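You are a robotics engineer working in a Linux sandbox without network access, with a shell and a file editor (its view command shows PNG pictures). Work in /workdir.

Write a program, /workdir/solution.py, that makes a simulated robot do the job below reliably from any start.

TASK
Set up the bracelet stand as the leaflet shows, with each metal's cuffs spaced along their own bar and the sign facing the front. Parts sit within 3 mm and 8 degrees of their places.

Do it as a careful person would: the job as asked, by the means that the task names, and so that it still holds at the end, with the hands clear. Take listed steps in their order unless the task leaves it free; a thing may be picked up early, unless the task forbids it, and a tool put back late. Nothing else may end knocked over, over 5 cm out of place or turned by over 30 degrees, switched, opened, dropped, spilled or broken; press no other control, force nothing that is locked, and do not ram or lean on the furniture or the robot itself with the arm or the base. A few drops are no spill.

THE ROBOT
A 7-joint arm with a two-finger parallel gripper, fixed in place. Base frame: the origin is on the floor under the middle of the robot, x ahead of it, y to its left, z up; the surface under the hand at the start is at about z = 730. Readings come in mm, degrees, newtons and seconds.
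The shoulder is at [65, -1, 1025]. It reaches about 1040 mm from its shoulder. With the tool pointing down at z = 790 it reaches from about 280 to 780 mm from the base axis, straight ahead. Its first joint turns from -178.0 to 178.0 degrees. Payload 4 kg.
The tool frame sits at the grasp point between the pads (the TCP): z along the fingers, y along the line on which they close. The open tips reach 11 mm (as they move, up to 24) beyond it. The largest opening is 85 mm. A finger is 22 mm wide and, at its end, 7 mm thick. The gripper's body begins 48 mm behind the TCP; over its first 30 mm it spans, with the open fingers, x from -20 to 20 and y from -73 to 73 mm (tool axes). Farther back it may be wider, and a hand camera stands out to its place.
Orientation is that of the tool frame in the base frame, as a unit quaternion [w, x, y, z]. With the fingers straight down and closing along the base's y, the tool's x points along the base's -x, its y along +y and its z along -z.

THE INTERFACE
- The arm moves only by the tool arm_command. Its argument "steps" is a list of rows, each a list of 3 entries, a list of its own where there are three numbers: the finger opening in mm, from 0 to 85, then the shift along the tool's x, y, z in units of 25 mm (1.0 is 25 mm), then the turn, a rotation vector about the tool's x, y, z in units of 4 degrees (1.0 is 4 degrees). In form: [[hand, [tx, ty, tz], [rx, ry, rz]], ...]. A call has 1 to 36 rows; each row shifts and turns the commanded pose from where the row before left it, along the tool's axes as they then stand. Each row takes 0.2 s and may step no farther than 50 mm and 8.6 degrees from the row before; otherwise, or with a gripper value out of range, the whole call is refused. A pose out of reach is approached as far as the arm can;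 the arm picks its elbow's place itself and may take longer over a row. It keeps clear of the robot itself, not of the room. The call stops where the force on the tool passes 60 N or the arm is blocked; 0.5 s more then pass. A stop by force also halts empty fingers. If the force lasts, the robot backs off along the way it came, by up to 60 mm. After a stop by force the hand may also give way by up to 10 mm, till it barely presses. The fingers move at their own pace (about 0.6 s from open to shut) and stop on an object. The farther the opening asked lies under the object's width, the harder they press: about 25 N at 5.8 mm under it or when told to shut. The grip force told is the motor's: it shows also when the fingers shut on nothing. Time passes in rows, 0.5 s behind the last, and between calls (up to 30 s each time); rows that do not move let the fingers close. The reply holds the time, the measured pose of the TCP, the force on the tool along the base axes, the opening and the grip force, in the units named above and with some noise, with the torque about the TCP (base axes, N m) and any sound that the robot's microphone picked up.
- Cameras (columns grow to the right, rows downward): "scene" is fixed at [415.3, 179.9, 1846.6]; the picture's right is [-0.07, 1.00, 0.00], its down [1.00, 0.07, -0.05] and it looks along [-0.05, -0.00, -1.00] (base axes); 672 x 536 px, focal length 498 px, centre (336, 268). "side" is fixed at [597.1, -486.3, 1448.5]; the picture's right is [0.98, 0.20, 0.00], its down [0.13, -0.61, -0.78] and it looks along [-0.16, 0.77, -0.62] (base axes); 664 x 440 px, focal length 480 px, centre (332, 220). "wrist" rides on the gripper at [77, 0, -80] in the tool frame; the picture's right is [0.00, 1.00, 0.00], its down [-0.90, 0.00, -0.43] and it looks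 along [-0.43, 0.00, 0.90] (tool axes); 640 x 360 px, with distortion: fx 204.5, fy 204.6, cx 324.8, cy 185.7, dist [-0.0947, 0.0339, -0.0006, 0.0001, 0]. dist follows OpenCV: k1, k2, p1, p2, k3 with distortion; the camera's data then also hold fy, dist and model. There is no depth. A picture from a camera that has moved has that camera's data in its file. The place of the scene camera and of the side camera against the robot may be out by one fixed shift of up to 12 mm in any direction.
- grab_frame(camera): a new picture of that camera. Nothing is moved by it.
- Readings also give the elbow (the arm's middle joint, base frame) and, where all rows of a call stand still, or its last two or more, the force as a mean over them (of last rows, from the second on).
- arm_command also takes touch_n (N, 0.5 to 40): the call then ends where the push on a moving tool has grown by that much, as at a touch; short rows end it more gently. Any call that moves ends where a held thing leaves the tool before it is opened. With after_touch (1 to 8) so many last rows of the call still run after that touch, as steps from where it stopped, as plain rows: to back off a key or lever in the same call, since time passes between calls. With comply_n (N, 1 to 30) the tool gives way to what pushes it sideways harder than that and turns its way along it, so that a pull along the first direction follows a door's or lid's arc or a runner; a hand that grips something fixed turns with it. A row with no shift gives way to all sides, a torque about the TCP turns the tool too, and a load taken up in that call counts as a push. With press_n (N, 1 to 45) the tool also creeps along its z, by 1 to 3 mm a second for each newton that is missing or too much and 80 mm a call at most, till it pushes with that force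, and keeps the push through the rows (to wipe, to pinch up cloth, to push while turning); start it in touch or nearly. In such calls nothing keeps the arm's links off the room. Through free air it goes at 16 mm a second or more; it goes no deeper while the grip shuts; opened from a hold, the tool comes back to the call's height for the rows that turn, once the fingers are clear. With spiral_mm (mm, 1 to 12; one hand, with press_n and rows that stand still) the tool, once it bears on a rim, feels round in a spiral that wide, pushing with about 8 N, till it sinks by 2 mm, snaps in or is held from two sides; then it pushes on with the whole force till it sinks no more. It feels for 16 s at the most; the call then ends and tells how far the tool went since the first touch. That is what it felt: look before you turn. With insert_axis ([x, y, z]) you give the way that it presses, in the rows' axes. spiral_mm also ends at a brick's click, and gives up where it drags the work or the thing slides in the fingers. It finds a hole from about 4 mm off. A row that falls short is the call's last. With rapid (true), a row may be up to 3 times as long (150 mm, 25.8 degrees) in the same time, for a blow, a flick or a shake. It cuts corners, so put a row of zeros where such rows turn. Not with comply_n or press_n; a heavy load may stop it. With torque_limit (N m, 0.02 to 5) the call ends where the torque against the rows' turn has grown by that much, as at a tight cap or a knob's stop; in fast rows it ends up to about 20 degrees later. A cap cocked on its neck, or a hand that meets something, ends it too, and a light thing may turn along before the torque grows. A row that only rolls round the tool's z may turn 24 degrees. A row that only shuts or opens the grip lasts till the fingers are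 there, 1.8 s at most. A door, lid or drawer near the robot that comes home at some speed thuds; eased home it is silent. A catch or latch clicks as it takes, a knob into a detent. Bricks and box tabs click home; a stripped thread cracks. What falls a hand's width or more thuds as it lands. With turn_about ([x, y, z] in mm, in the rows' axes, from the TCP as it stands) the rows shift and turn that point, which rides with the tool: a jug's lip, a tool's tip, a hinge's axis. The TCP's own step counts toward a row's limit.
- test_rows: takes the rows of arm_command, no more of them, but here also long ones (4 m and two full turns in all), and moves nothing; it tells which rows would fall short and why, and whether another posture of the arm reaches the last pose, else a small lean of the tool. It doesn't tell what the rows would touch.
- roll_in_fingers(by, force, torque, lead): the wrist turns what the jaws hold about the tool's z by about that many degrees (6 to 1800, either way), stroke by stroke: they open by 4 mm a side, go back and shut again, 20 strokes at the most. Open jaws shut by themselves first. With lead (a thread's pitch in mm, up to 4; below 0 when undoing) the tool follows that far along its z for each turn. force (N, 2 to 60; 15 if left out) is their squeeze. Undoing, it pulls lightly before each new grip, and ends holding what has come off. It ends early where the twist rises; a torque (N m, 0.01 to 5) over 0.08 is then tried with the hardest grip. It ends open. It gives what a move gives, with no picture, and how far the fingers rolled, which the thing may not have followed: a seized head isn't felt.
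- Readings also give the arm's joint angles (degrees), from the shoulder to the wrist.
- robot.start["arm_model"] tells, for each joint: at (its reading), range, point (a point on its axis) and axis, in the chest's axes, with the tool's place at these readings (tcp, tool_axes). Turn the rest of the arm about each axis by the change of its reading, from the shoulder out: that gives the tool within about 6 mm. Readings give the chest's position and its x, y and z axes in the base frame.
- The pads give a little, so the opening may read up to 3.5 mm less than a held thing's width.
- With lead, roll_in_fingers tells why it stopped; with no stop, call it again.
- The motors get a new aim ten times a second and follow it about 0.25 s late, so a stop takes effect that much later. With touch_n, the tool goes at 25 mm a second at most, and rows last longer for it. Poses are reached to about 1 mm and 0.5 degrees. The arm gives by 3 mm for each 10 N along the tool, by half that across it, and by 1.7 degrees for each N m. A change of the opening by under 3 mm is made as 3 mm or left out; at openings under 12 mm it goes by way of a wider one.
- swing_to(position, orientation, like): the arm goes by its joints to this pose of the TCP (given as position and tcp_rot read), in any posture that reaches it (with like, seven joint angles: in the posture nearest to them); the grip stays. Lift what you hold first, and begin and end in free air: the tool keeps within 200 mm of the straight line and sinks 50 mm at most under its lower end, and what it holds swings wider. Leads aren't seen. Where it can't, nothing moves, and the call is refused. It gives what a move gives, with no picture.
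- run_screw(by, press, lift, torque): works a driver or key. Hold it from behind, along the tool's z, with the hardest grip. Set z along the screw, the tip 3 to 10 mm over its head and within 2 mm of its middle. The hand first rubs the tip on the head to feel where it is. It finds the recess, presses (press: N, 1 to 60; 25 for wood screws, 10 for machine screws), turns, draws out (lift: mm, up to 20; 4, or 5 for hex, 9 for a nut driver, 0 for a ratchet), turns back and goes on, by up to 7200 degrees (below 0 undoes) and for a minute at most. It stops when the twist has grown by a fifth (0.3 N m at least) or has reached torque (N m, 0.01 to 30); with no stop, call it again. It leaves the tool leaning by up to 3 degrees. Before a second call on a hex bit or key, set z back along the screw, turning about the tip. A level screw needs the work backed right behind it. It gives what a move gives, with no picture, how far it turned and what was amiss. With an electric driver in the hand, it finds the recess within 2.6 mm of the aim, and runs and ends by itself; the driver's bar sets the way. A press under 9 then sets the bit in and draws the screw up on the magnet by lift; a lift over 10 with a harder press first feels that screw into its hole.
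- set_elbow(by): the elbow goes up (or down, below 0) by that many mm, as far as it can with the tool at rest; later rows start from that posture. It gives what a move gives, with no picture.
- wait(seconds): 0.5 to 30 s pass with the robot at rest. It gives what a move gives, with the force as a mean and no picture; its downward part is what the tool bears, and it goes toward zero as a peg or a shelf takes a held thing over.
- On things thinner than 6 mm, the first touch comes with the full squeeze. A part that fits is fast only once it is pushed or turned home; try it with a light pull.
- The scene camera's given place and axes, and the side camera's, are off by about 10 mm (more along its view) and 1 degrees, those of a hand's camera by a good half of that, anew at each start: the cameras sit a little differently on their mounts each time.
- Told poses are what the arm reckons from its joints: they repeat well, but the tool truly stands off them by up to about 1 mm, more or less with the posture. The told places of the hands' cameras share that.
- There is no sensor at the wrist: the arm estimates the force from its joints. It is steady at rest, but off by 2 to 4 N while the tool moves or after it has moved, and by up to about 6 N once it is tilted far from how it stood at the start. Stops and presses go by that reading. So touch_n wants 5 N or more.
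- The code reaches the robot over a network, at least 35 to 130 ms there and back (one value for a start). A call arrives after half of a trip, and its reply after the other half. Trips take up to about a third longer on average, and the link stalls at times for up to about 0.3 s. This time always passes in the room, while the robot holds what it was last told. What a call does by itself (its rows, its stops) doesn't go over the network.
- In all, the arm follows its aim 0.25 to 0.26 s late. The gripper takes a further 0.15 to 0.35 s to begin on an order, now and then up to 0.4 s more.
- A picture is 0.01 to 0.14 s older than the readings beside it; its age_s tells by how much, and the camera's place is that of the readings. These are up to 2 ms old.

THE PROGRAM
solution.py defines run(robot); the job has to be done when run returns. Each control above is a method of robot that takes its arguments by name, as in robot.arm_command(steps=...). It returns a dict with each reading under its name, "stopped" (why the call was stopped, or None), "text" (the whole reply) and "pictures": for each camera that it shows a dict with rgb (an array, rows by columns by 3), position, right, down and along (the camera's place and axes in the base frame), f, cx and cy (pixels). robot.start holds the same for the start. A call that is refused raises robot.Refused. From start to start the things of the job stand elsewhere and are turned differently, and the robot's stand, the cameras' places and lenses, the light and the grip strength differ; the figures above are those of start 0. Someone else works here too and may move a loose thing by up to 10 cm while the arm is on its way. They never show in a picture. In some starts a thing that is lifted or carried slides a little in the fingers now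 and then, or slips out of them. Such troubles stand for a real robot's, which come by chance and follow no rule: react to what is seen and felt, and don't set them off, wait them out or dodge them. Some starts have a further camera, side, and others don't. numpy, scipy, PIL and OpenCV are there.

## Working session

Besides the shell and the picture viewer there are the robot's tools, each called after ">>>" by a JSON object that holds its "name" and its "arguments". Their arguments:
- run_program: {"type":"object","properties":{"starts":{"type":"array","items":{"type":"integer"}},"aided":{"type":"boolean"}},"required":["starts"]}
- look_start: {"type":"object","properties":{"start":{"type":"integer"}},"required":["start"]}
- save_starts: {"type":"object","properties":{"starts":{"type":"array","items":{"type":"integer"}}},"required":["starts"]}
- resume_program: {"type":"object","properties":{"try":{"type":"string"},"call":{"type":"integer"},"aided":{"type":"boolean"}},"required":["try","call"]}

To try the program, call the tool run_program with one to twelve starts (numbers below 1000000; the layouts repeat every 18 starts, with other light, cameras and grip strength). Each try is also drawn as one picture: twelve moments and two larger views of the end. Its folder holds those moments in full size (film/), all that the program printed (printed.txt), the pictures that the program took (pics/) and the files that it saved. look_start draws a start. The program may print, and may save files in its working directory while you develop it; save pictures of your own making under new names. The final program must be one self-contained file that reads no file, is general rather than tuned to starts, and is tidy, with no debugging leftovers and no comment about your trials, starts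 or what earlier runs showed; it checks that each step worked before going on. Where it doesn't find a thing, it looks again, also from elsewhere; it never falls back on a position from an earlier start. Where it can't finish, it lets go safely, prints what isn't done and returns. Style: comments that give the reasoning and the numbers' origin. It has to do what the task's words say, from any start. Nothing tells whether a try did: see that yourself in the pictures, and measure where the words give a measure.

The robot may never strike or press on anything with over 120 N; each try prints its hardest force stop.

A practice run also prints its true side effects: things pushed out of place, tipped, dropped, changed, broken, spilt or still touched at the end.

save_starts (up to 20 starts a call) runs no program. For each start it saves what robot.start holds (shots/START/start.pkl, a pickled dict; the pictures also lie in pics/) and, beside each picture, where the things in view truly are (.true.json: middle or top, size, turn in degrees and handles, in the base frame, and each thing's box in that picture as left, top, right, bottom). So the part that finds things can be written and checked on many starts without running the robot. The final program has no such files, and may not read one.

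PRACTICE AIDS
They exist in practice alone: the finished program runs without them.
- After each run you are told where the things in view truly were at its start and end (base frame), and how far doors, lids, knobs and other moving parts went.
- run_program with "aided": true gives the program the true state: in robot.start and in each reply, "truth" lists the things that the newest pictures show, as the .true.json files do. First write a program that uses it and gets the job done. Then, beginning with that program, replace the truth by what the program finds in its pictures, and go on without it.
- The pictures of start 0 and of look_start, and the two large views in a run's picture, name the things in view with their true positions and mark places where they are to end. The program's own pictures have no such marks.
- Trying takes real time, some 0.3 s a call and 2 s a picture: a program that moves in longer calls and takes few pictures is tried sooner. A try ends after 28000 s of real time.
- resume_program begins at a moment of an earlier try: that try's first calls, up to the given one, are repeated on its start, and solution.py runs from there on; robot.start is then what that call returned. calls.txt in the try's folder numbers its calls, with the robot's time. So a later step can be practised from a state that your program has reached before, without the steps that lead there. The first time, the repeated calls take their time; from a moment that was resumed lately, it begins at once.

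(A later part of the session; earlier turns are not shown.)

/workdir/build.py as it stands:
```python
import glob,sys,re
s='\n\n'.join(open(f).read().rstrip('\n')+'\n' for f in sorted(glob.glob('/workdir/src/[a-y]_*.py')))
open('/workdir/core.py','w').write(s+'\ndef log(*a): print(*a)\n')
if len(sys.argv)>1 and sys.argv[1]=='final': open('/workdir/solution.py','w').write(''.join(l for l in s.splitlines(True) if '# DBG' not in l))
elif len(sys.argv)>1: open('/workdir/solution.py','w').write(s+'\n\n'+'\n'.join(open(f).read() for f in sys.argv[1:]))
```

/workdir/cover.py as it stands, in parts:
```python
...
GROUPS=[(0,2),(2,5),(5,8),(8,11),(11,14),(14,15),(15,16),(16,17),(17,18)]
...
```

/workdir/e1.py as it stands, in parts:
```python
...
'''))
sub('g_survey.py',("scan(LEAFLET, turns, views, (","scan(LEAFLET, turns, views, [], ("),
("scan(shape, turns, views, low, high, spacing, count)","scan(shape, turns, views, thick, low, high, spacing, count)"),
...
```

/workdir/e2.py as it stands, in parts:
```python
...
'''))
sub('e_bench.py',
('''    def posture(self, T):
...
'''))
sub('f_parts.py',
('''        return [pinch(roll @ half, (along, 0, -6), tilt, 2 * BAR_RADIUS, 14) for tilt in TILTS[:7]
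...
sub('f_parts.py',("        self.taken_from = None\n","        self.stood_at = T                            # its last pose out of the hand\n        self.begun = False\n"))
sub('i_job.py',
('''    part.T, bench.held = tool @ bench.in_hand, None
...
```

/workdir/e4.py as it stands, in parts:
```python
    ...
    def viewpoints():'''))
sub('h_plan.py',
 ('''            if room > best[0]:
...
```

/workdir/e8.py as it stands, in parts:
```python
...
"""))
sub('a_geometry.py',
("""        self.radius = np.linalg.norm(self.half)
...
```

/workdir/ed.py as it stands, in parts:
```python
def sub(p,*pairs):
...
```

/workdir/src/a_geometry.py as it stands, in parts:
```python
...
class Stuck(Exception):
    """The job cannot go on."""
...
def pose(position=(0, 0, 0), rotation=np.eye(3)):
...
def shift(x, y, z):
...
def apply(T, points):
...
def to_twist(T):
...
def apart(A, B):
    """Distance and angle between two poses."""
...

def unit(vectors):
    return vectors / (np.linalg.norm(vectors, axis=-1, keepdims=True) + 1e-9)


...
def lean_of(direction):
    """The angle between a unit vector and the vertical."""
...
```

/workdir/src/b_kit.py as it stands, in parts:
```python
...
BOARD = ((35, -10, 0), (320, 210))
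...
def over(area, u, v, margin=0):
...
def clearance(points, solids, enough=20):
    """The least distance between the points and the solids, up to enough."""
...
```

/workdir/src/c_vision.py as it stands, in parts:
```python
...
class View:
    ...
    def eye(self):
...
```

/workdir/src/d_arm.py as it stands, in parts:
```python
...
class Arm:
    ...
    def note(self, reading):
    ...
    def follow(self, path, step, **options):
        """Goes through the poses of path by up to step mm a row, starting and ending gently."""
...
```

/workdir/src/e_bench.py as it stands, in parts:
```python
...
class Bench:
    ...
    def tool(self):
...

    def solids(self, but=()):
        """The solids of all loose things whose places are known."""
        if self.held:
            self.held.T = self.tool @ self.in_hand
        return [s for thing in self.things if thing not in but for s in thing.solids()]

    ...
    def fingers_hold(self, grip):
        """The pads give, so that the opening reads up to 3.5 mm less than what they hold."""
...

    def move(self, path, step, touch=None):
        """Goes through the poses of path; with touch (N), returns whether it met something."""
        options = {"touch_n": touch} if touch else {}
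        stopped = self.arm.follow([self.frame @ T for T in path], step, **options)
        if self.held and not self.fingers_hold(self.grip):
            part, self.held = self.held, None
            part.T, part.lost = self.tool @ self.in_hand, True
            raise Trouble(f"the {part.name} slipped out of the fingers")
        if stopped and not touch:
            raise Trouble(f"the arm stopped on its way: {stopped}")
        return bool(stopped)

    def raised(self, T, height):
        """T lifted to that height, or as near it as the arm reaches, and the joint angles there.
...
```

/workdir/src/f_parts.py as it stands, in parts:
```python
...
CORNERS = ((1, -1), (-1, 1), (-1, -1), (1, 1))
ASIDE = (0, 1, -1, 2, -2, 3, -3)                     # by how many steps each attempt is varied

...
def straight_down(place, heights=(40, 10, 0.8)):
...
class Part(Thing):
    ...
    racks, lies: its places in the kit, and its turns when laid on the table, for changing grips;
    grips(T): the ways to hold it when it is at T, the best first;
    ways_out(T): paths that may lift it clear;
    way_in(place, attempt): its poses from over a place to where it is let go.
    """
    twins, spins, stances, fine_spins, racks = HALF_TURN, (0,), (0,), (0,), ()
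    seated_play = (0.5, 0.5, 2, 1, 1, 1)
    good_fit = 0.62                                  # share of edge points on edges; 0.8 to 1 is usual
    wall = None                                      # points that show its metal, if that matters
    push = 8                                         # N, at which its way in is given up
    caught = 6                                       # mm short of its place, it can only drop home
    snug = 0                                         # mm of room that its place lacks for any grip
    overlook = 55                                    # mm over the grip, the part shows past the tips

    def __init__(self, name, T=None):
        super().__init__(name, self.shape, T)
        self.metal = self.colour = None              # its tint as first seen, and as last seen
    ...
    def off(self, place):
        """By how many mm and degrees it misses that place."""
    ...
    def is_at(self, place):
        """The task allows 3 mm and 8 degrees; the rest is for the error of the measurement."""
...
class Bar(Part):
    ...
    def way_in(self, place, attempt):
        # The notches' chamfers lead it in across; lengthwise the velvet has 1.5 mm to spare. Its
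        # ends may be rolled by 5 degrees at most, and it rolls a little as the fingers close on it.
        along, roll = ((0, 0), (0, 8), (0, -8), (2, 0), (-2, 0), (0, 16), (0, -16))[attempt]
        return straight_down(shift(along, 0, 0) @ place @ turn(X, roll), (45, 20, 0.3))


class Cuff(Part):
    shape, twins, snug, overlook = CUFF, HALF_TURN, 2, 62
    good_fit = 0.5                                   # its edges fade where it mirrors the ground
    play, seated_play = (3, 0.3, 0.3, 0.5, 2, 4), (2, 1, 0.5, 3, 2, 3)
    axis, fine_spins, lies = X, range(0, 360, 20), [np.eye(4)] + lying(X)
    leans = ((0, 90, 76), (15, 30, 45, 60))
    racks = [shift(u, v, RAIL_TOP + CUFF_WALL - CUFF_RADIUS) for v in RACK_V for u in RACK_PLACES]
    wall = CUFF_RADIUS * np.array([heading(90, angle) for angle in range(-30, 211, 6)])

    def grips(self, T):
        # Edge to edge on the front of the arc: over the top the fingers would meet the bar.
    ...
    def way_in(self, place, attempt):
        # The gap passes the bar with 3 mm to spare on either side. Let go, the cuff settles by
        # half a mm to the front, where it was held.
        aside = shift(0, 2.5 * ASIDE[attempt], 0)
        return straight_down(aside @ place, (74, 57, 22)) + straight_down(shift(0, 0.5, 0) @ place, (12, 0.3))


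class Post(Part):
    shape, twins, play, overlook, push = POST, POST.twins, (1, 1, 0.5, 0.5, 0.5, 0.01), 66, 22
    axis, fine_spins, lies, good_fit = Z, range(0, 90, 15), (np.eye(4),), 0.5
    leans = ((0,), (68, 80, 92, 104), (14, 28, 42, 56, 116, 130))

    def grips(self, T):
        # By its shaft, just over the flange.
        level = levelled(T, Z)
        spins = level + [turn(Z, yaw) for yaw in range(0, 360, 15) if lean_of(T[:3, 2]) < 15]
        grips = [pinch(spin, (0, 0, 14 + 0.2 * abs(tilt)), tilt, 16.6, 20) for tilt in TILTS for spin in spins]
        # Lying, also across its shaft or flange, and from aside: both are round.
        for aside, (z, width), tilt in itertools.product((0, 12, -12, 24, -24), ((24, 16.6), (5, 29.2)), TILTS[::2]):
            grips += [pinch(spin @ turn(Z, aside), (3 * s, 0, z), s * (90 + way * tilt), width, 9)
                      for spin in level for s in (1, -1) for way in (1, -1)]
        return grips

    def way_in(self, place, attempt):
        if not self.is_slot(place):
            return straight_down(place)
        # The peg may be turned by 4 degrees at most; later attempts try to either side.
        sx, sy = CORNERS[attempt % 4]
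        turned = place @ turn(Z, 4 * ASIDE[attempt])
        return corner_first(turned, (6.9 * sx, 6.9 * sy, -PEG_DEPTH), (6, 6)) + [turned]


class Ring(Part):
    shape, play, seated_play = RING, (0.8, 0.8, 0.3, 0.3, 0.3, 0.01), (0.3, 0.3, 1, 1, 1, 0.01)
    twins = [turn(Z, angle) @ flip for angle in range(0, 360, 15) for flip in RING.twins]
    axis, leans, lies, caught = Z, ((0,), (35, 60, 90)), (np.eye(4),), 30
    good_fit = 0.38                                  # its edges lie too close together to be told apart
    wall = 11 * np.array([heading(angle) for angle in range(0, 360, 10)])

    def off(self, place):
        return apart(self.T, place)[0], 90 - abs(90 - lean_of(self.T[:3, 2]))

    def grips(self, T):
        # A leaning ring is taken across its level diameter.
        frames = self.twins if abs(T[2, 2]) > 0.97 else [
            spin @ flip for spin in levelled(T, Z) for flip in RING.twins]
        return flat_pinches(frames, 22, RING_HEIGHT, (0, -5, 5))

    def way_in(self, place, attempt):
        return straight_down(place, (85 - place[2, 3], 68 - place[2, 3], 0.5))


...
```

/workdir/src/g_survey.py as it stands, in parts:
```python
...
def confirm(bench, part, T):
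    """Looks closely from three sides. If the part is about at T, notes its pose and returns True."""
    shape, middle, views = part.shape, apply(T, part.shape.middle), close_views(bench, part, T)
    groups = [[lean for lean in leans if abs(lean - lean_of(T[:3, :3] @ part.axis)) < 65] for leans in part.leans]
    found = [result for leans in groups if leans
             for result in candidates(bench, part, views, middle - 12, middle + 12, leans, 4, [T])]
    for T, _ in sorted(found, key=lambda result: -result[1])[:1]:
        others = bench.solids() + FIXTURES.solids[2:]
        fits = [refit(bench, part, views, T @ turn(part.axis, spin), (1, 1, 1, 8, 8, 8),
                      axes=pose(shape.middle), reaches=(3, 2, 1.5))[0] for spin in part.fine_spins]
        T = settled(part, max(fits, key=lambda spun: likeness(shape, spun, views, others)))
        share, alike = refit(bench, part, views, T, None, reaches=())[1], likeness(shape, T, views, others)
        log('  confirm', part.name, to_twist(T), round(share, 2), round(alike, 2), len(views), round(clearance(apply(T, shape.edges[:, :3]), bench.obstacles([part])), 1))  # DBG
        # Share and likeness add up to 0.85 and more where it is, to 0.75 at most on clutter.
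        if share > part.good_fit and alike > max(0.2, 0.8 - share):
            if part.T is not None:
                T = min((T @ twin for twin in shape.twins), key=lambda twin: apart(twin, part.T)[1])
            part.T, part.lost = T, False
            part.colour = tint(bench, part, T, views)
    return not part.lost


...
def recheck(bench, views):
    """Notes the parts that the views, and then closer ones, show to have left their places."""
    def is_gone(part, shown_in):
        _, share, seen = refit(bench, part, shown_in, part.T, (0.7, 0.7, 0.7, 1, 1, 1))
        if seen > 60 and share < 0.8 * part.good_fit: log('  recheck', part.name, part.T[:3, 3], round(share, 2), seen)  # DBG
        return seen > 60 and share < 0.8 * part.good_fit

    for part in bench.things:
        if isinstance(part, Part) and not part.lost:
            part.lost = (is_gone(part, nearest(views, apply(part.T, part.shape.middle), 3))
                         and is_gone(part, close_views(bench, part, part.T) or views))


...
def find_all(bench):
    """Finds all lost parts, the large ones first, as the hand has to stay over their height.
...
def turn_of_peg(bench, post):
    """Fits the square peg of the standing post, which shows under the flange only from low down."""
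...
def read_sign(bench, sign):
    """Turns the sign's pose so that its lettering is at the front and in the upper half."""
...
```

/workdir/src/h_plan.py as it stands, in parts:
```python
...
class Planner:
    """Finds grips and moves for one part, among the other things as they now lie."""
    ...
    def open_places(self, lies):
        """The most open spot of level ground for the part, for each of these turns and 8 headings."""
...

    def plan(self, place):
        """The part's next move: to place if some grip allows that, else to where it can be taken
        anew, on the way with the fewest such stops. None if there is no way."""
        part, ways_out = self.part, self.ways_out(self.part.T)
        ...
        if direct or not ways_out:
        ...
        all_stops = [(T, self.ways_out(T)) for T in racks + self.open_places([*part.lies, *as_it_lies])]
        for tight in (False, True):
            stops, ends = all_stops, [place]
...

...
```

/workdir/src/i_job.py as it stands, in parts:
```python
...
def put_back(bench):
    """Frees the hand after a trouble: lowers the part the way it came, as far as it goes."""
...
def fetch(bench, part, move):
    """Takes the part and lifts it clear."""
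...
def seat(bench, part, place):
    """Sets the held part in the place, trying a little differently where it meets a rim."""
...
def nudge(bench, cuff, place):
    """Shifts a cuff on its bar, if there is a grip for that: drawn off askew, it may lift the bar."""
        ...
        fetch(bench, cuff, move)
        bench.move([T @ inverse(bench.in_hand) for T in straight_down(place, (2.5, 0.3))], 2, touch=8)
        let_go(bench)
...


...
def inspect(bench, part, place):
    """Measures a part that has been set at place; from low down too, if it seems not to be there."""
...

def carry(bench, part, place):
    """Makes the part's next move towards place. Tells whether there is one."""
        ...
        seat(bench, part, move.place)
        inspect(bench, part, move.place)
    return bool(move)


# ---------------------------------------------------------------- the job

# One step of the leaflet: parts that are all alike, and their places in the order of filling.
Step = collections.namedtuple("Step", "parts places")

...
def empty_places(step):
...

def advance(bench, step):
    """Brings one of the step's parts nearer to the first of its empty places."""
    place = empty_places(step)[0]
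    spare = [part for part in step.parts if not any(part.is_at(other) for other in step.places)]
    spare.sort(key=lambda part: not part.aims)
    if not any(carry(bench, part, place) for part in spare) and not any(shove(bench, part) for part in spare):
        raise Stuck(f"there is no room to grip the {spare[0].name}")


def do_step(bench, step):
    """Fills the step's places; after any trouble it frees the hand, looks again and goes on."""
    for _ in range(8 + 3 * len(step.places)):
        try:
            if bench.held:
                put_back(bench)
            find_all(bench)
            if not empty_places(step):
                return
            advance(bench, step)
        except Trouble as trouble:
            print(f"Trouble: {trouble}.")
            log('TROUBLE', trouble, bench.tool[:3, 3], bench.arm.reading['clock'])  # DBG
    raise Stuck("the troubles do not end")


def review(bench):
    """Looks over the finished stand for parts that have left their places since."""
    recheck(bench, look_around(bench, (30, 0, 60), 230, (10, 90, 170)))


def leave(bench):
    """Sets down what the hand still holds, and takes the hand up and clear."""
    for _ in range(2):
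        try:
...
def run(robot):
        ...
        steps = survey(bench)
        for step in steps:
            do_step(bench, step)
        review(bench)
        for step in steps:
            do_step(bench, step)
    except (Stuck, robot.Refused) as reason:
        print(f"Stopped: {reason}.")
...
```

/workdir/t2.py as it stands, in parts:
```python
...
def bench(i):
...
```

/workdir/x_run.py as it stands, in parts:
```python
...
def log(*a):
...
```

```bash
cd /workdir && cat cover.py extra.py show.py ed.py; sed -n 80,184p src/b_kit.py
```

```text
from drops import *
import glob
def advance(b,spare,g,note):
    for p in spare:
        if isinstance(p,Cuff) and p.off(g)[0]<15 and choose_move(b,p,p.T,g,[up(2.5)@p.T]): note.append('nudge'); p.T=g; return True
        m=plan(b,p,g)
        if m: p.T=m.place; p.aims=[p.T]; note.append(f'{m.room:.1f}'); return True
    for p in spare:
        P=Planner(b,p)
        for beside,by in itertools.product((0,.7,-.7),P.slides()):
            if P.push(by,beside): p.T=pose(by)@p.T; note.append('shove%d'%np.linalg.norm(by)+'b'*(beside!=0)); return True
    return False
GROUPS=[(0,2),(2,5),(5,8),(8,11),(11,14),(14,15),(15,16),(16,17),(17,18)]
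def test(c):
    b,parts,goals=load(c); _,kit,_=scene(c['layout']); k=c['k']; out=[]; t=time.time(); parts[k].aims=[goals[k]]
    for a,z in GROUPS:
        step=Step(parts[a:z],goals[a:z])
        odd=[p for p in step.parts if not any(p.is_at(g) for g in step.places) and not any(apart(p.T,x.T)[0]<3 and apart(p.T,x.T)[1]<9 for x in kit)]
        if odd:
            note=[]; tw=[to_twist(p.T).round().astype(int).tolist() for p in odd]; ok=True
            for n in range(12):
                if not empty_places(step): break
                spare=sorted([p for p in step.parts if not any(p.is_at(g) for g in step.places)],key=lambda p: not p.aims)
                if not advance(b,spare,empty_places(step)[0],note): break
            out.append(f"{'FAIL ' if empty_places(step) else ''}{odd[0].name} {tw} {' '.join(note)}")
        for p,g in zip(step.parts,step.places): p.T=g
    print(c['n'],'L',c['layout'],'late' if c['late'] else '',' | '.join(out),f'{time.time()-t:.0f}s',flush=True)
def cases():
    return {c['n']:c for f in glob.glob('v/drops*.pkl') for c in pickle.load(open(f,'rb'))}
if __name__=='__main__':
    C=cases()
    for a in sys.argv[1:]:
        for n in (range(*map(int,a.split(':'))) if ':' in a else [int(a)]):
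            if n in C and min(T[2,3] for T in C[n]['Ts'])>-100: test(C[n])
from drops import *
out=[]
def add(n,layout,k,tw):
    b,parts,goals=scene(layout)
    for p,g in zip(parts[:k],goals): p.T=g
    parts[k].T=from_twist(np.array(tw)); out.append(dict(n=n,layout=layout,k=k,late=False,Ts=[p.T for p in parts]))
add(1000,6,13,[316.59,50.32,10.47,-3.59,-115.82,134.2])
add(1001,3,14,[-0.36,126.12,-4.53,67.32,29.64,-74.95])
add(1002,8,14,[285.73,-44.29,-1.73,63.54,85.66,46.05])
add(1003,8,14,[297.46,-46.52,-1.12,-11.33,102.77,-21.95])
pickle.dump(out,open('v/drops1000.pkl','wb'))
from cover import *
def render(b,p,R,c,extra=(),half=130,px=330):
    im=np.full((px,px,3),255,np.uint8); pts=[];cols=[]
    for s in b.obstacles([p]):
        if s.distance(c[None])[0]<half*1.5 and s.radius<300:
            q=s.skin(1.3); pts.append(q); col=np.array([150,150,150]) if s not in FIXTURES.solids else np.array([120,170,200])
            n=s.local(q)/s.half; f=np.abs(n).argmax(1); cols.append(col*(0.7+0.15*f[:,None]))
    for s in p.solids(): q=s.skin(0.6); pts.append(q); n=s.local(q)/s.half; f=np.abs(n).argmax(1); cols.append(np.array([40,40,230])*(0.6+0.2*f[:,None]))
    for q in extra: pts.append(q); cols.append(np.tile([30,160,30],(len(q),1)))
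    q=(np.vstack(pts)-c)@R; col=np.vstack(cols); o=np.argsort(q[:,2]); q,col=q[o],col[o]
    x=np.round(q[:,0]*px/2/half+px/2).astype(int); y=np.round(-q[:,1]*px/2/half+px/2).astype(int); k=(x>=0)&(y>=0)&(x<px-1)&(y<px-1)
    for dx in (0,1):
        for dy in (0,1): im[y[k]+dy,x[k]+dx]=col[k]
    return im
if __name__=='__main__':
    C=cases(); rows=[]
    for a in sys.argv[1:]:
        n=int(a); c=C[n]; b,parts,goals=load(c); p=parts[c['k']]; m=apply(p.T,p.shape.middle)
        ims=[render(b,p,R[:3,:3],m) for R in (np.eye(4),turn(Z,60)@turn(X,60))]
        cv2.putText(ims[0],f"{n} L{c['layout']}",(5,20),0,0.6,(0,0,0),2); rows.append(np.hstack(ims))
    while len(rows)%2: rows.append(rows[0]*0+255)
    cv2.imwrite('v/pic.png',np.vstack([np.hstack(rows[k:k+2]) for k in range(0,len(rows),2)]))
def sub(p,*pairs):
    p='/workdir/src/'+p; s=open(p).read()
    for a,b in pairs:
        if isinstance(a,tuple):
            i=s.index(a[0]); j=s.index(a[1],i) if a[1] else len(s); s=s[:i]+b+s[j:]
        else:
            assert a in s,(p,a); s=s.replace(a,b)
    open(p,'w').write(s)
    solids = [box(np.subtract(top, (0, 0, depth / 2)), (*size, depth))
              for (top, size), depth in ((MAT, 9), (BOARD, 18))]
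    for v in RACK_V:
        solids += [box((u, v, 15), (8, 20, 66)) for u in RACK_U]
        solids.append(box((335, v, RAIL_TOP - 4), (170, 8, 8)))
        edges += [flat_edges((u, v, 48), (8, 20), 1, 3) for u in RACK_U]
        edges.append(flat_edges((335, v, RAIL_TOP), (170, 8), 1, 5))
    solids += [box((*place, -13), (21, 133, 10)) for place in SIDE_HOLDERS]
    solids += [box((*SIGN_HOLDER, -13), (153, 18, 10)), box((35, 152, -12), (26, 26, 12))]
    solids += [cylinder((u, 152, -16), 7.4, 4) for u in (110, 175)]
    solids.append(box((-350, -119.5, MAT_Z - 0.5), (70, 15, 1)))     # the mat's label
    edges.append(flat_edges((35, 152, -6), (25.6, 25.6), 1, 3))
    return Shape(edges, solids)


def box_shape(centre, size, spacing, twins=HALF_TURN):
    return Shape([box_edges(centre, size, spacing)], [box(centre, size)], twins)


PEG = box_shape((0, 0, -PEG_DEPTH / 2), (13.8, 13.8, PEG_DEPTH), 1.2)
SIDE, BAR, CUFF, POST, RING = side_shape(), bar_shape(), cuff_shape(), post_shape(), ring_shape()
SIGN = box_shape((0, 0, 21), (140, 6, 42), 2.5)
FIXTURES = fixture_shape()

# The leaflet is an A3 card that leans back by 30 degrees on a prop; its origin is mid its foot.
LEAFLET = Shape([moved_edges(turn(X, 60), flat_edges((0, 148, 0), (420, 297), 0, 10))],
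                [box((0, 148, -3), (420, 297, 6)).moved(turn(X, 60)), box((0, 95, 15), (420, 150, 30)),
                 box((0, 2, 2), (420, 12, 4))])

# Only to be kept clear of: the table, the wall at its left end, the bulk of the cloth.
SURROUNDINGS = [box(TABLE[0] - 20 * Z, (*TABLE[1], 40)), box((-570, 200, 300), (40, 900, 700)),
                box((430, 330, TABLE_Z + 12), (190, 90, 24))]


def over(area, u, v, margin=0):
    (middle_u, middle_v, _), (length, width) = area
    return (abs(u - middle_u) < length / 2 + margin) & (abs(v - middle_v) < width / 2 + margin)


def ground(u, v, margin=0):
    return np.where(over(BOARD, u, v, margin), 0, np.where(over(MAT, u, v, margin), MAT_Z, TABLE_Z))


# ---------------------------------------------------------------- the hand

def tip_reach(opening):
    """How far the tips stand beyond the TCP: they swing on links of 57 mm."""
    return np.sqrt(57.15 ** 2 - (opening / 2 - 5) ** 2) - 33


@functools.lru_cache(maxsize=None)
def hand_solids(opening):
    """Fingers and palm in the tool frame, as measured in side views of the hand."""
    pad, tip = opening / 2, tip_reach(opening)
    solids = [box((0, 0, -80), (42, 84, 40)), box((0, 0, -54), (30, 44, 12))]
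    for s in (-1, 1):
        inner, outer = (s * (pad + 8), tip - 44), (s * (pad + 25.5), tip - 51)
        crank = (s * 60, -65 - 24 * (opening / 85) ** 1.2)
        solids += [box((0, s * (pad + 3.75), tip - 18.75), (22, 7.5, 37.5)),
                   box((0, s * (pad + 10.5), tip - 23), (15, 7, 35)),
                   link(inner, outer, 12, 28), link(outer, crank, 13, 32),
                   link((s * 13, -77), inner, 12, 39), cylinder((0, *inner), 6, 30, True),
                   cylinder((0, *outer), 6.3, 29, True), cylinder((0, *crank), 7, 32, True)]
    return solids


# Behind the palm: wrist, hand camera on its stalk, and two housings, all with some mm to spare.
WRIST = [cylinder((0, 0, -165), 42, 130), cylinder((0, 0, -295), 55, 130),
         box((83, 0, -98), (46, 40, 44)), box((52, 0, -120), (36, 24, 30)),
         box((58, 0, -158), (50, 104, 42)), box((-45, 0, -104), (32, 36, 42))]


@functools.lru_cache(maxsize=None)
def hand_skin(opening, spacing):
    return np.vstack([s.skin(spacing) for s in hand_solids(opening)]
                     + [s.skin(max(spacing, 12)) for s in WRIST])


def within(columns, bounds, margin=0):
    """Which of the points, given as columns, lie between the bounds."""
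    return ((columns > bounds[0, :, None] - margin) & (columns < bounds[1, :, None] + margin)).all(axis=0)


def depth_in(points, solids):
    """How deep each point lies in any of the solids."""
    depths, columns = np.zeros(len(points)), points.T.copy()
    for solid in solids:
        near = within(columns, solid.bounds)
        if near.any():
            depths[near] = np.maximum(depths[near], -solid.distance(points[near]))
    return depths


def clearance(points, solids, enough=20):
    """The least distance between the points and the solids, up to enough."""
    columns, bounds = points.T.copy(), np.reshape([solid.bounds for solid in solids], (-1, 2, 3))
    gaps = np.maximum(bounds[:, 0] - columns.max(axis=1), columns.min(axis=1) - bounds[:, 1]).max(axis=1)
    least = enough
    for k in np.argsort(gaps):
        if gaps[k] > max(least, 0):
            break
        near = within(columns, bounds[k], max(least, 0))
        if near.any():
            least = min(least, solids[k].distance(points[near]).min())
    return least
```

```bash
cd /workdir && cp -r src src_v7 && cat > e24.py <<'E'
from ed import sub
sub('a_geometry.py',('''def unit(vectors):''','''def rest_of(path, T):
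    """The poses of a path that are still ahead of T, which lies on it."""
    detours = [apart(a, T)[0] + apart(T, b)[0] - apart(a, b)[0] for a, b in zip(path, path[1:])]
    return path[np.argmin(detours) + 1:]


def unit(vectors):'''))
sub('e_bench.py',(('    def move(self, path, step, touch=None):','        if self.held and not self.fingers_hold'),
'''    def move(self, path, step, touch=None):
        """Goes through the poses of path; with touch (N), returns whether it met something.

        The force is only an estimate, and a part that has wedged often comes free as the hand
        gives way. So a touch counts only if it comes again.
        """
        options = {"touch_n": touch} if touch else {}
        path = [self.arm.tool] + [self.frame @ T for T in path]
        stopped = self.arm.follow(path[1:], step, **options)
        if stopped and touch and (not self.held or self.fingers_hold(self.grip)):
            log('  touch', self.tool[:3, 3], self.arm.reading['ft_force'])  # DBG
            stopped = self.arm.follow(rest_of(path, self.arm.tool), min(step, 3), **options)
'''))
sub('f_parts.py',
('ASIDE = (0, 1, -1, 2, -2, 3, -3)                     #','ASIDE = (0, 1, -1, 0, 2, -2, 3, -3)                  #'),
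('((0, 0), (0, 8), (0, -8), (2, 0), (-2, 0), (0, 16), (0, -16))[attempt]','(0, 0, 0, 2, 0, 0, -2, 0)[attempt], (0, 8, -8, 0, 16, -16, 0, 0)[attempt]'),
('''    wall = None     ''','''    unmistaken = 1.15                                # share plus likeness; racks can fake 1.05 of a sign
    wall = None     '''),
('''    good_fit = 0.5                                   # its edges fade''','''    good_fit, unmistaken = 0.5, 0.8                  # its edges fade'''),
('''    axis, fine_spins, lies, good_fit = Z, range(0, 90, 15), (np.eye(4),), 0.5
''','''    axis, fine_spins, lies, good_fit, unmistaken = Z, range(0, 90, 15), (np.eye(4),), 0.5, 0.8
'''),
('''    good_fit = 0.38                                  # its edges lie''','''    good_fit, unmistaken = 0.38, 0.8                 # its edges lie'''),
('''Let go, the cuff settles by
        # half a mm to the front, where it was held.''','''It is set down, as a fall
        # would leave it swinging, and settles by half a mm to the front, where it was held.'''),
('straight_down(shift(0, 0.5, 0) @ place, (12, 0.3))','straight_down(shift(0, 0.5, 0) @ place, (12, -0.7))'),
)
sub('g_survey.py',('''        # Share and likeness add up to 0.85 and more where it is, to 0.75 at most on clutter.
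        if share > part.good_fit and alike > max(0.2, 0.8 - share):''','''        if share > part.good_fit and alike > max(0.2, part.unmistaken - share):'''))
sub('i_job.py',('straight_down(place, (2.5, 0.3))','straight_down(place, (2.5, -0.7))'),
('''        inspect(bench, part, move.place)
    return bool(move)


# ---''','''        inspect(bench, part, move.place)
        # A cuff may still swing by a mm, so it is left with that much more to spare.
        if isinstance(part, Cuff) and part.is_at(place) and part.off(place)[0] > 1.8:
            nudge(bench, part, place)
    return bool(move)


# ---'''))
E
python3 e24.py && python3 build.py dbg.py x_run.py && sed -i 's/^pickle.dump/add(1004,15,5,[319.35,9.73,12.04,-139.85,-35.92,41.33])\nadd(1005,15,5,[321.13,13.69,11.39,60.68,-121.3,-19.71])\nadd(1006,15,5,[307.96,9.14,10.58,35.02,166.5,39.17])\npickle.dump/' extra.py && OMP_NUM_THREADS=1 python3 extra.py && OMP_NUM_THREADS=1 python3 show.py 1004 1005; python3 slips.py | tail -50 | cut -c1-150
```

```text
Traceback (most recent call last):
  File "/workdir/slips.py", line 3, in <module>
    if f.split('/')[1][:3]<sys.argv[1]: continue
                           ~~~~~~~~^^^
IndexError: list index out of range
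```

View /workdir/v/pic.png

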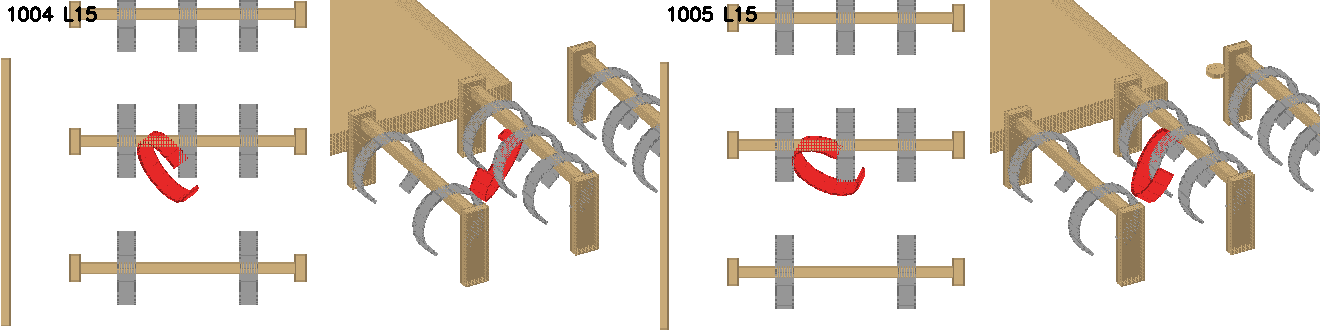

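```bash
cd /workdir && cat > e25.py <<'E'
from ed import sub
sub('h_plan.py',(('    def plan(self, place):','        for tight in (False, True):'),
'''    def stops(self):
        """The places where the part can be set down for a while."""
        part, others = self.part, self.bench.solids([self.part])
        # A part that has fallen into a tight spot may first have to be lifted out just as it lies.
        as_it_lies = [pose(rotation=part.T[:3, :3])] if lean_of(part.T[:3, 2]) > 15 else []
        racks = [T for T in part.racks if clearance(apply(T, part.shape.skin), others) > 15]
        return racks + self.open_places([*part.lies, *as_it_lies])

    def away_from(self, spot):
        """A move to a stop that leaves the hand room at that spot, or None.

        Whatever only leans on the part slides off as it is lifted.
        """
        part = self.part
        ways_out = self.ways_out(part.T) or part.ways_out(part.T)[:1]
        far = [T for T in self.stops() if np.linalg.norm(apply(T, part.shape.skin) - spot, axis=1).min() > 70]
        return next(filter(None, (self.move(part.T, T, ways_out, tight)
                                  for tight in (False, True) for T in far)), None)

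    def plan(self, place):
        """The part's next move: to place if some grip allows that, else to where it can be taken
        anew, on the way with the fewest such stops. None if there is no way."""
        part, ways_out = self.part, self.ways_out(self.part.T)
        direct = self.move(part.T, place, ways_out)
        if direct or not ways_out:
            return direct
        all_stops = [(T, self.ways_out(T)) for T in self.stops()]
'''))
sub('i_job.py',
(('def carry(bench, part, place):','# ---------------------------------------------------------------- the job'),
'''def transfer(bench, part, move):
    log('plan', part.name, round(move.room, 1), move.grip.width, len(move.way_out), to_twist(move.place))  # DBG
    fetch(bench, part, move)
    seat(bench, part, move.place)
    inspect(bench, part, move.place)


def carry(bench, part, place):
    """Makes the part's next move towards place. Tells whether there is one."""
    if isinstance(part, Cuff) and part.off(place)[0] < 15 and nudge(bench, part, place):
        return True
    if isinstance(part, Post) and lean_of(part.T[:3, 2]) < 15:
        turn_of_peg(bench, part)
    if isinstance(part, Sign):
        read_sign(bench, part)
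    move = Planner(bench, part).plan(place)
    if move:
        transfer(bench, part, move)
        # A cuff may go on swinging by a mm, so it is left with more to spare than other parts.
        if isinstance(part, Cuff) and part.is_at(place) and part.off(place)[0] > 1.8:
            nudge(bench, part, place)
    return bool(move)


def make_room(bench, part):
    """Sets aside the nearest of the parts that hem this one in. Tells whether there was one."""
    def gap_to(other):
        return clearance(apply(part.T, part.shape.skin), other.solids(), 40)

    for other in sorted(bench.parts(), key=gap_to):
        bears_nothing = isinstance(other, Cuff) or not over(BOARD, *other.T[:2, 3])
        if other is not part and gap_to(other) < 40 and bears_nothing:
            move = Planner(bench, other).away_from(apply(part.T, part.shape.middle))
            if move:
                leant_on_it = gap_to(other) < 3
                transfer(bench, other, move)
                part.lost = leant_on_it
                return True
    return False


'''),
(('def advance(bench, step):','def review(bench):'),
'''def advance(bench, step):
    """Brings one of the step's parts nearer to the first of its empty places."""
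    place = empty_places(step)[0]
    spare = [part for part in step.parts if not any(part.is_at(other) for other in step.places)]
    spare.sort(key=lambda part: not part.aims)
    remedies = (functools.partial(carry, place=place), shove, make_room)
    if not any(remedy(bench, part) for remedy in remedies for part in spare):
        raise Stuck(f"there is no room to grip the {spare[0].name}")


def work(bench, steps):
    """Works on the first step that is not done, or no longer, till there is none. After any trouble
    it frees the hand, looks again and goes on."""
    tries = collections.Counter()
    for _ in range(150):
        try:
            if bench.held:
                put_back(bench)
            find_all(bench)
            undone = [k for k, step in enumerate(steps) if empty_places(step)]
            if not undone:
                return
            tries[undone[0]] += 1
            if tries[undone[0]] > 10 + 5 * len(steps[undone[0]].places):
                break
            advance(bench, steps[undone[0]])
        except Trouble as trouble:
            print(f"Trouble: {trouble}.")
            log('TROUBLE', trouble, bench.tool[:3, 3], bench.arm.reading['clock'])  # DBG
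    raise Stuck("the troubles do not end")


'''),
('''        for step in steps:
            do_step(bench, step)
        review(bench)
        for step in steps:
            do_step(bench, step)
''','''        work(bench, steps)
        review(bench)
        work(bench, steps)
'''))
sub('e_bench.py',('''    def solids(self, but=()):''','''    def parts(self):
        return [thing for thing in self.things if isinstance(thing, Part)]

    def solids(self, but=()):'''))
sub('g_survey.py',('''    for part in bench.things:
        if isinstance(part, Part) and not part.lost:''','''    for part in bench.parts():
        if not part.lost:'''))
E
python3 e25.py && python3 build.py dbg.py x_run.py && python3 - <<'E'
import re
s=open('/workdir/cover.py').read()
s=s.replace("""    return False
GROUPS""","""    for p in spare:
        gap=lambda o: clearance(apply(p.T,p.shape.skin),o.solids(),40)
        for o in sorted(b.parts(),key=gap):
            if o is not p and gap(o)<40 and (isinstance(o,Cuff) or not over(BOARD,*o.T[:2,3])):
                m=Planner(b,o).away_from(apply(p.T,p.shape.middle))
                if m: note.append(f'aside{o.T[:2,3].round()}>{m.place[:2,3].round()}'); o.T=m.place; o.aims=[o.T]; return True
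    return False
GROUPS""")
open('/workdir/cover.py','w').write(s)
E
OMP_NUM_THREADS=1 timeout 550 python3 cover.py 1004 1005 1006; python3 slips.py 009 | cut -c1-140 | tail -60
```

```text
1004 L 15  c [[319, 10, 12, -140, -36, 41]] 4.5 4.4 shove55b shove20 shove135b 4.4 4.1 4.4 122s
1005 L 15  c [[321, 14, 11, 61, -121, -20]] 4.5 4.4 aside[287.  30.]>[287. 130.] shove30 shove5 shove30 1.4 4.6 4.1 4.4 110s
1006 L 15  c [[308, 9, 11, 35, 167, 39]] 4.5 4.4 shove37b shove42b shove5 shove85b 4.8 4.2 1.3 4.4 237s
013_start10 [55] side room 4.8 at [-377.26 70.38 -4.52 0.28 0.38 0.09]  -> 
013_start10 [197] post room 4.8 at [197.93 207.8 -13.73 -0.46 0.23 90. ]  -> 
014_start19 [69] side at [-376.99 69.74 -4.92 -0.1 0.06 -0.06]  ->  [-377.27 81.76 145.07] 189.2
014_start26 [194] aluminium cuff at [334.82 -69.89 17.16 -0.04 -0.06 -0.13]  ->  [335.33 -95.85 162.61] 433.2
014_start30 [356] copper cuff at [382.72 130.11 17.33 0.03 0.81 -0.35]  ->  [382.67 103.98 86.3 ] 698.3
014_start30 [386] copper cuff at [383.11 129.91 17.5 -28.41 0.63 -1.4 ]  ->  [352.26 -15.95 129.63] 790.1
015_start34 [167] bar at [-277.32 60.33 -6.16 2.86 2.91 89.93]  ->  [-276.21 85.88 35.26] 424.8
016_start45 [245] bar at [-277.31 60.27 -6.37 0.53 0.99 89.94]  ->  [-277.82 85.54 46.36] 591.5
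016_start48 [80] side at [-328.91 69.57 -4.93 -0.08 0.08 0.05]  ->  [-329.12 77.71 140.19] 210.5
018_start0 [293] bar at [-169.71 60.51 -5.96 2.87 2.96 88.24]  ->  [-167.86 114.97 41.63] 487.2
019_start11 [109] bar at [-222.39 60.39 -6.12 3.05 3.27 89.91]  ->  [-222.43 85.4 186.01] 246.0
020_start6 [90] bar at [-167.2 60.18 -5.53 -2.72 -2.98 89.9 ]  ->  [-166.25 110.46 150.25] 205.2
020_start6 [160] bar at [-277.14 60.08 -6.36 0.1 0.3 90. ]  ->  [-277.65 86. 39.97] 329.0
020_start6 [414] copper cuff at [383.62 130.11 17.56 -1.39 -1.3 0.33]  ->  [272.07 71.3 192.67] 799.3
021_start11 [101] bar at [-222.26 60.37 -5.79 2.29 2.28 90.02]  ->  [-222.55 85.71 52.57] 207.0
```

```bash
cd /workdir && cat > e26.py <<'E'
from ed import sub
sub('i_job.py',
('''def make_room(bench, part):
    """Sets aside the nearest of the parts that hem this one in. Tells whether there was one."""
    def gap_to(other):
        return clearance(apply(part.T, part.shape.skin), other.solids(), 40)
''','''def make_room(bench, part, reach):
    """Sets aside the nearest part that is within reach of this one. Tells whether there was one."""
    def gap_to(other):
        return clearance(apply(part.T, part.shape.skin), other.solids(), reach)
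'''),('gap_to(other) < 40 and','gap_to(other) < reach and'),
('''    remedies = (functools.partial(carry, place=place), shove, make_room)
    if not any(remedy(bench, part) for remedy in remedies for part in spare):''',
'''    means = ((carry, place), (make_room, 6), (shove,), (make_room, 40))
    if not any(act(bench, part, *details) for act, *details in means for part in spare):'''))
E
python3 e26.py && python3 build.py dbg.py x_run.py && python3 -c "import core"
```

```text
(no output)
```

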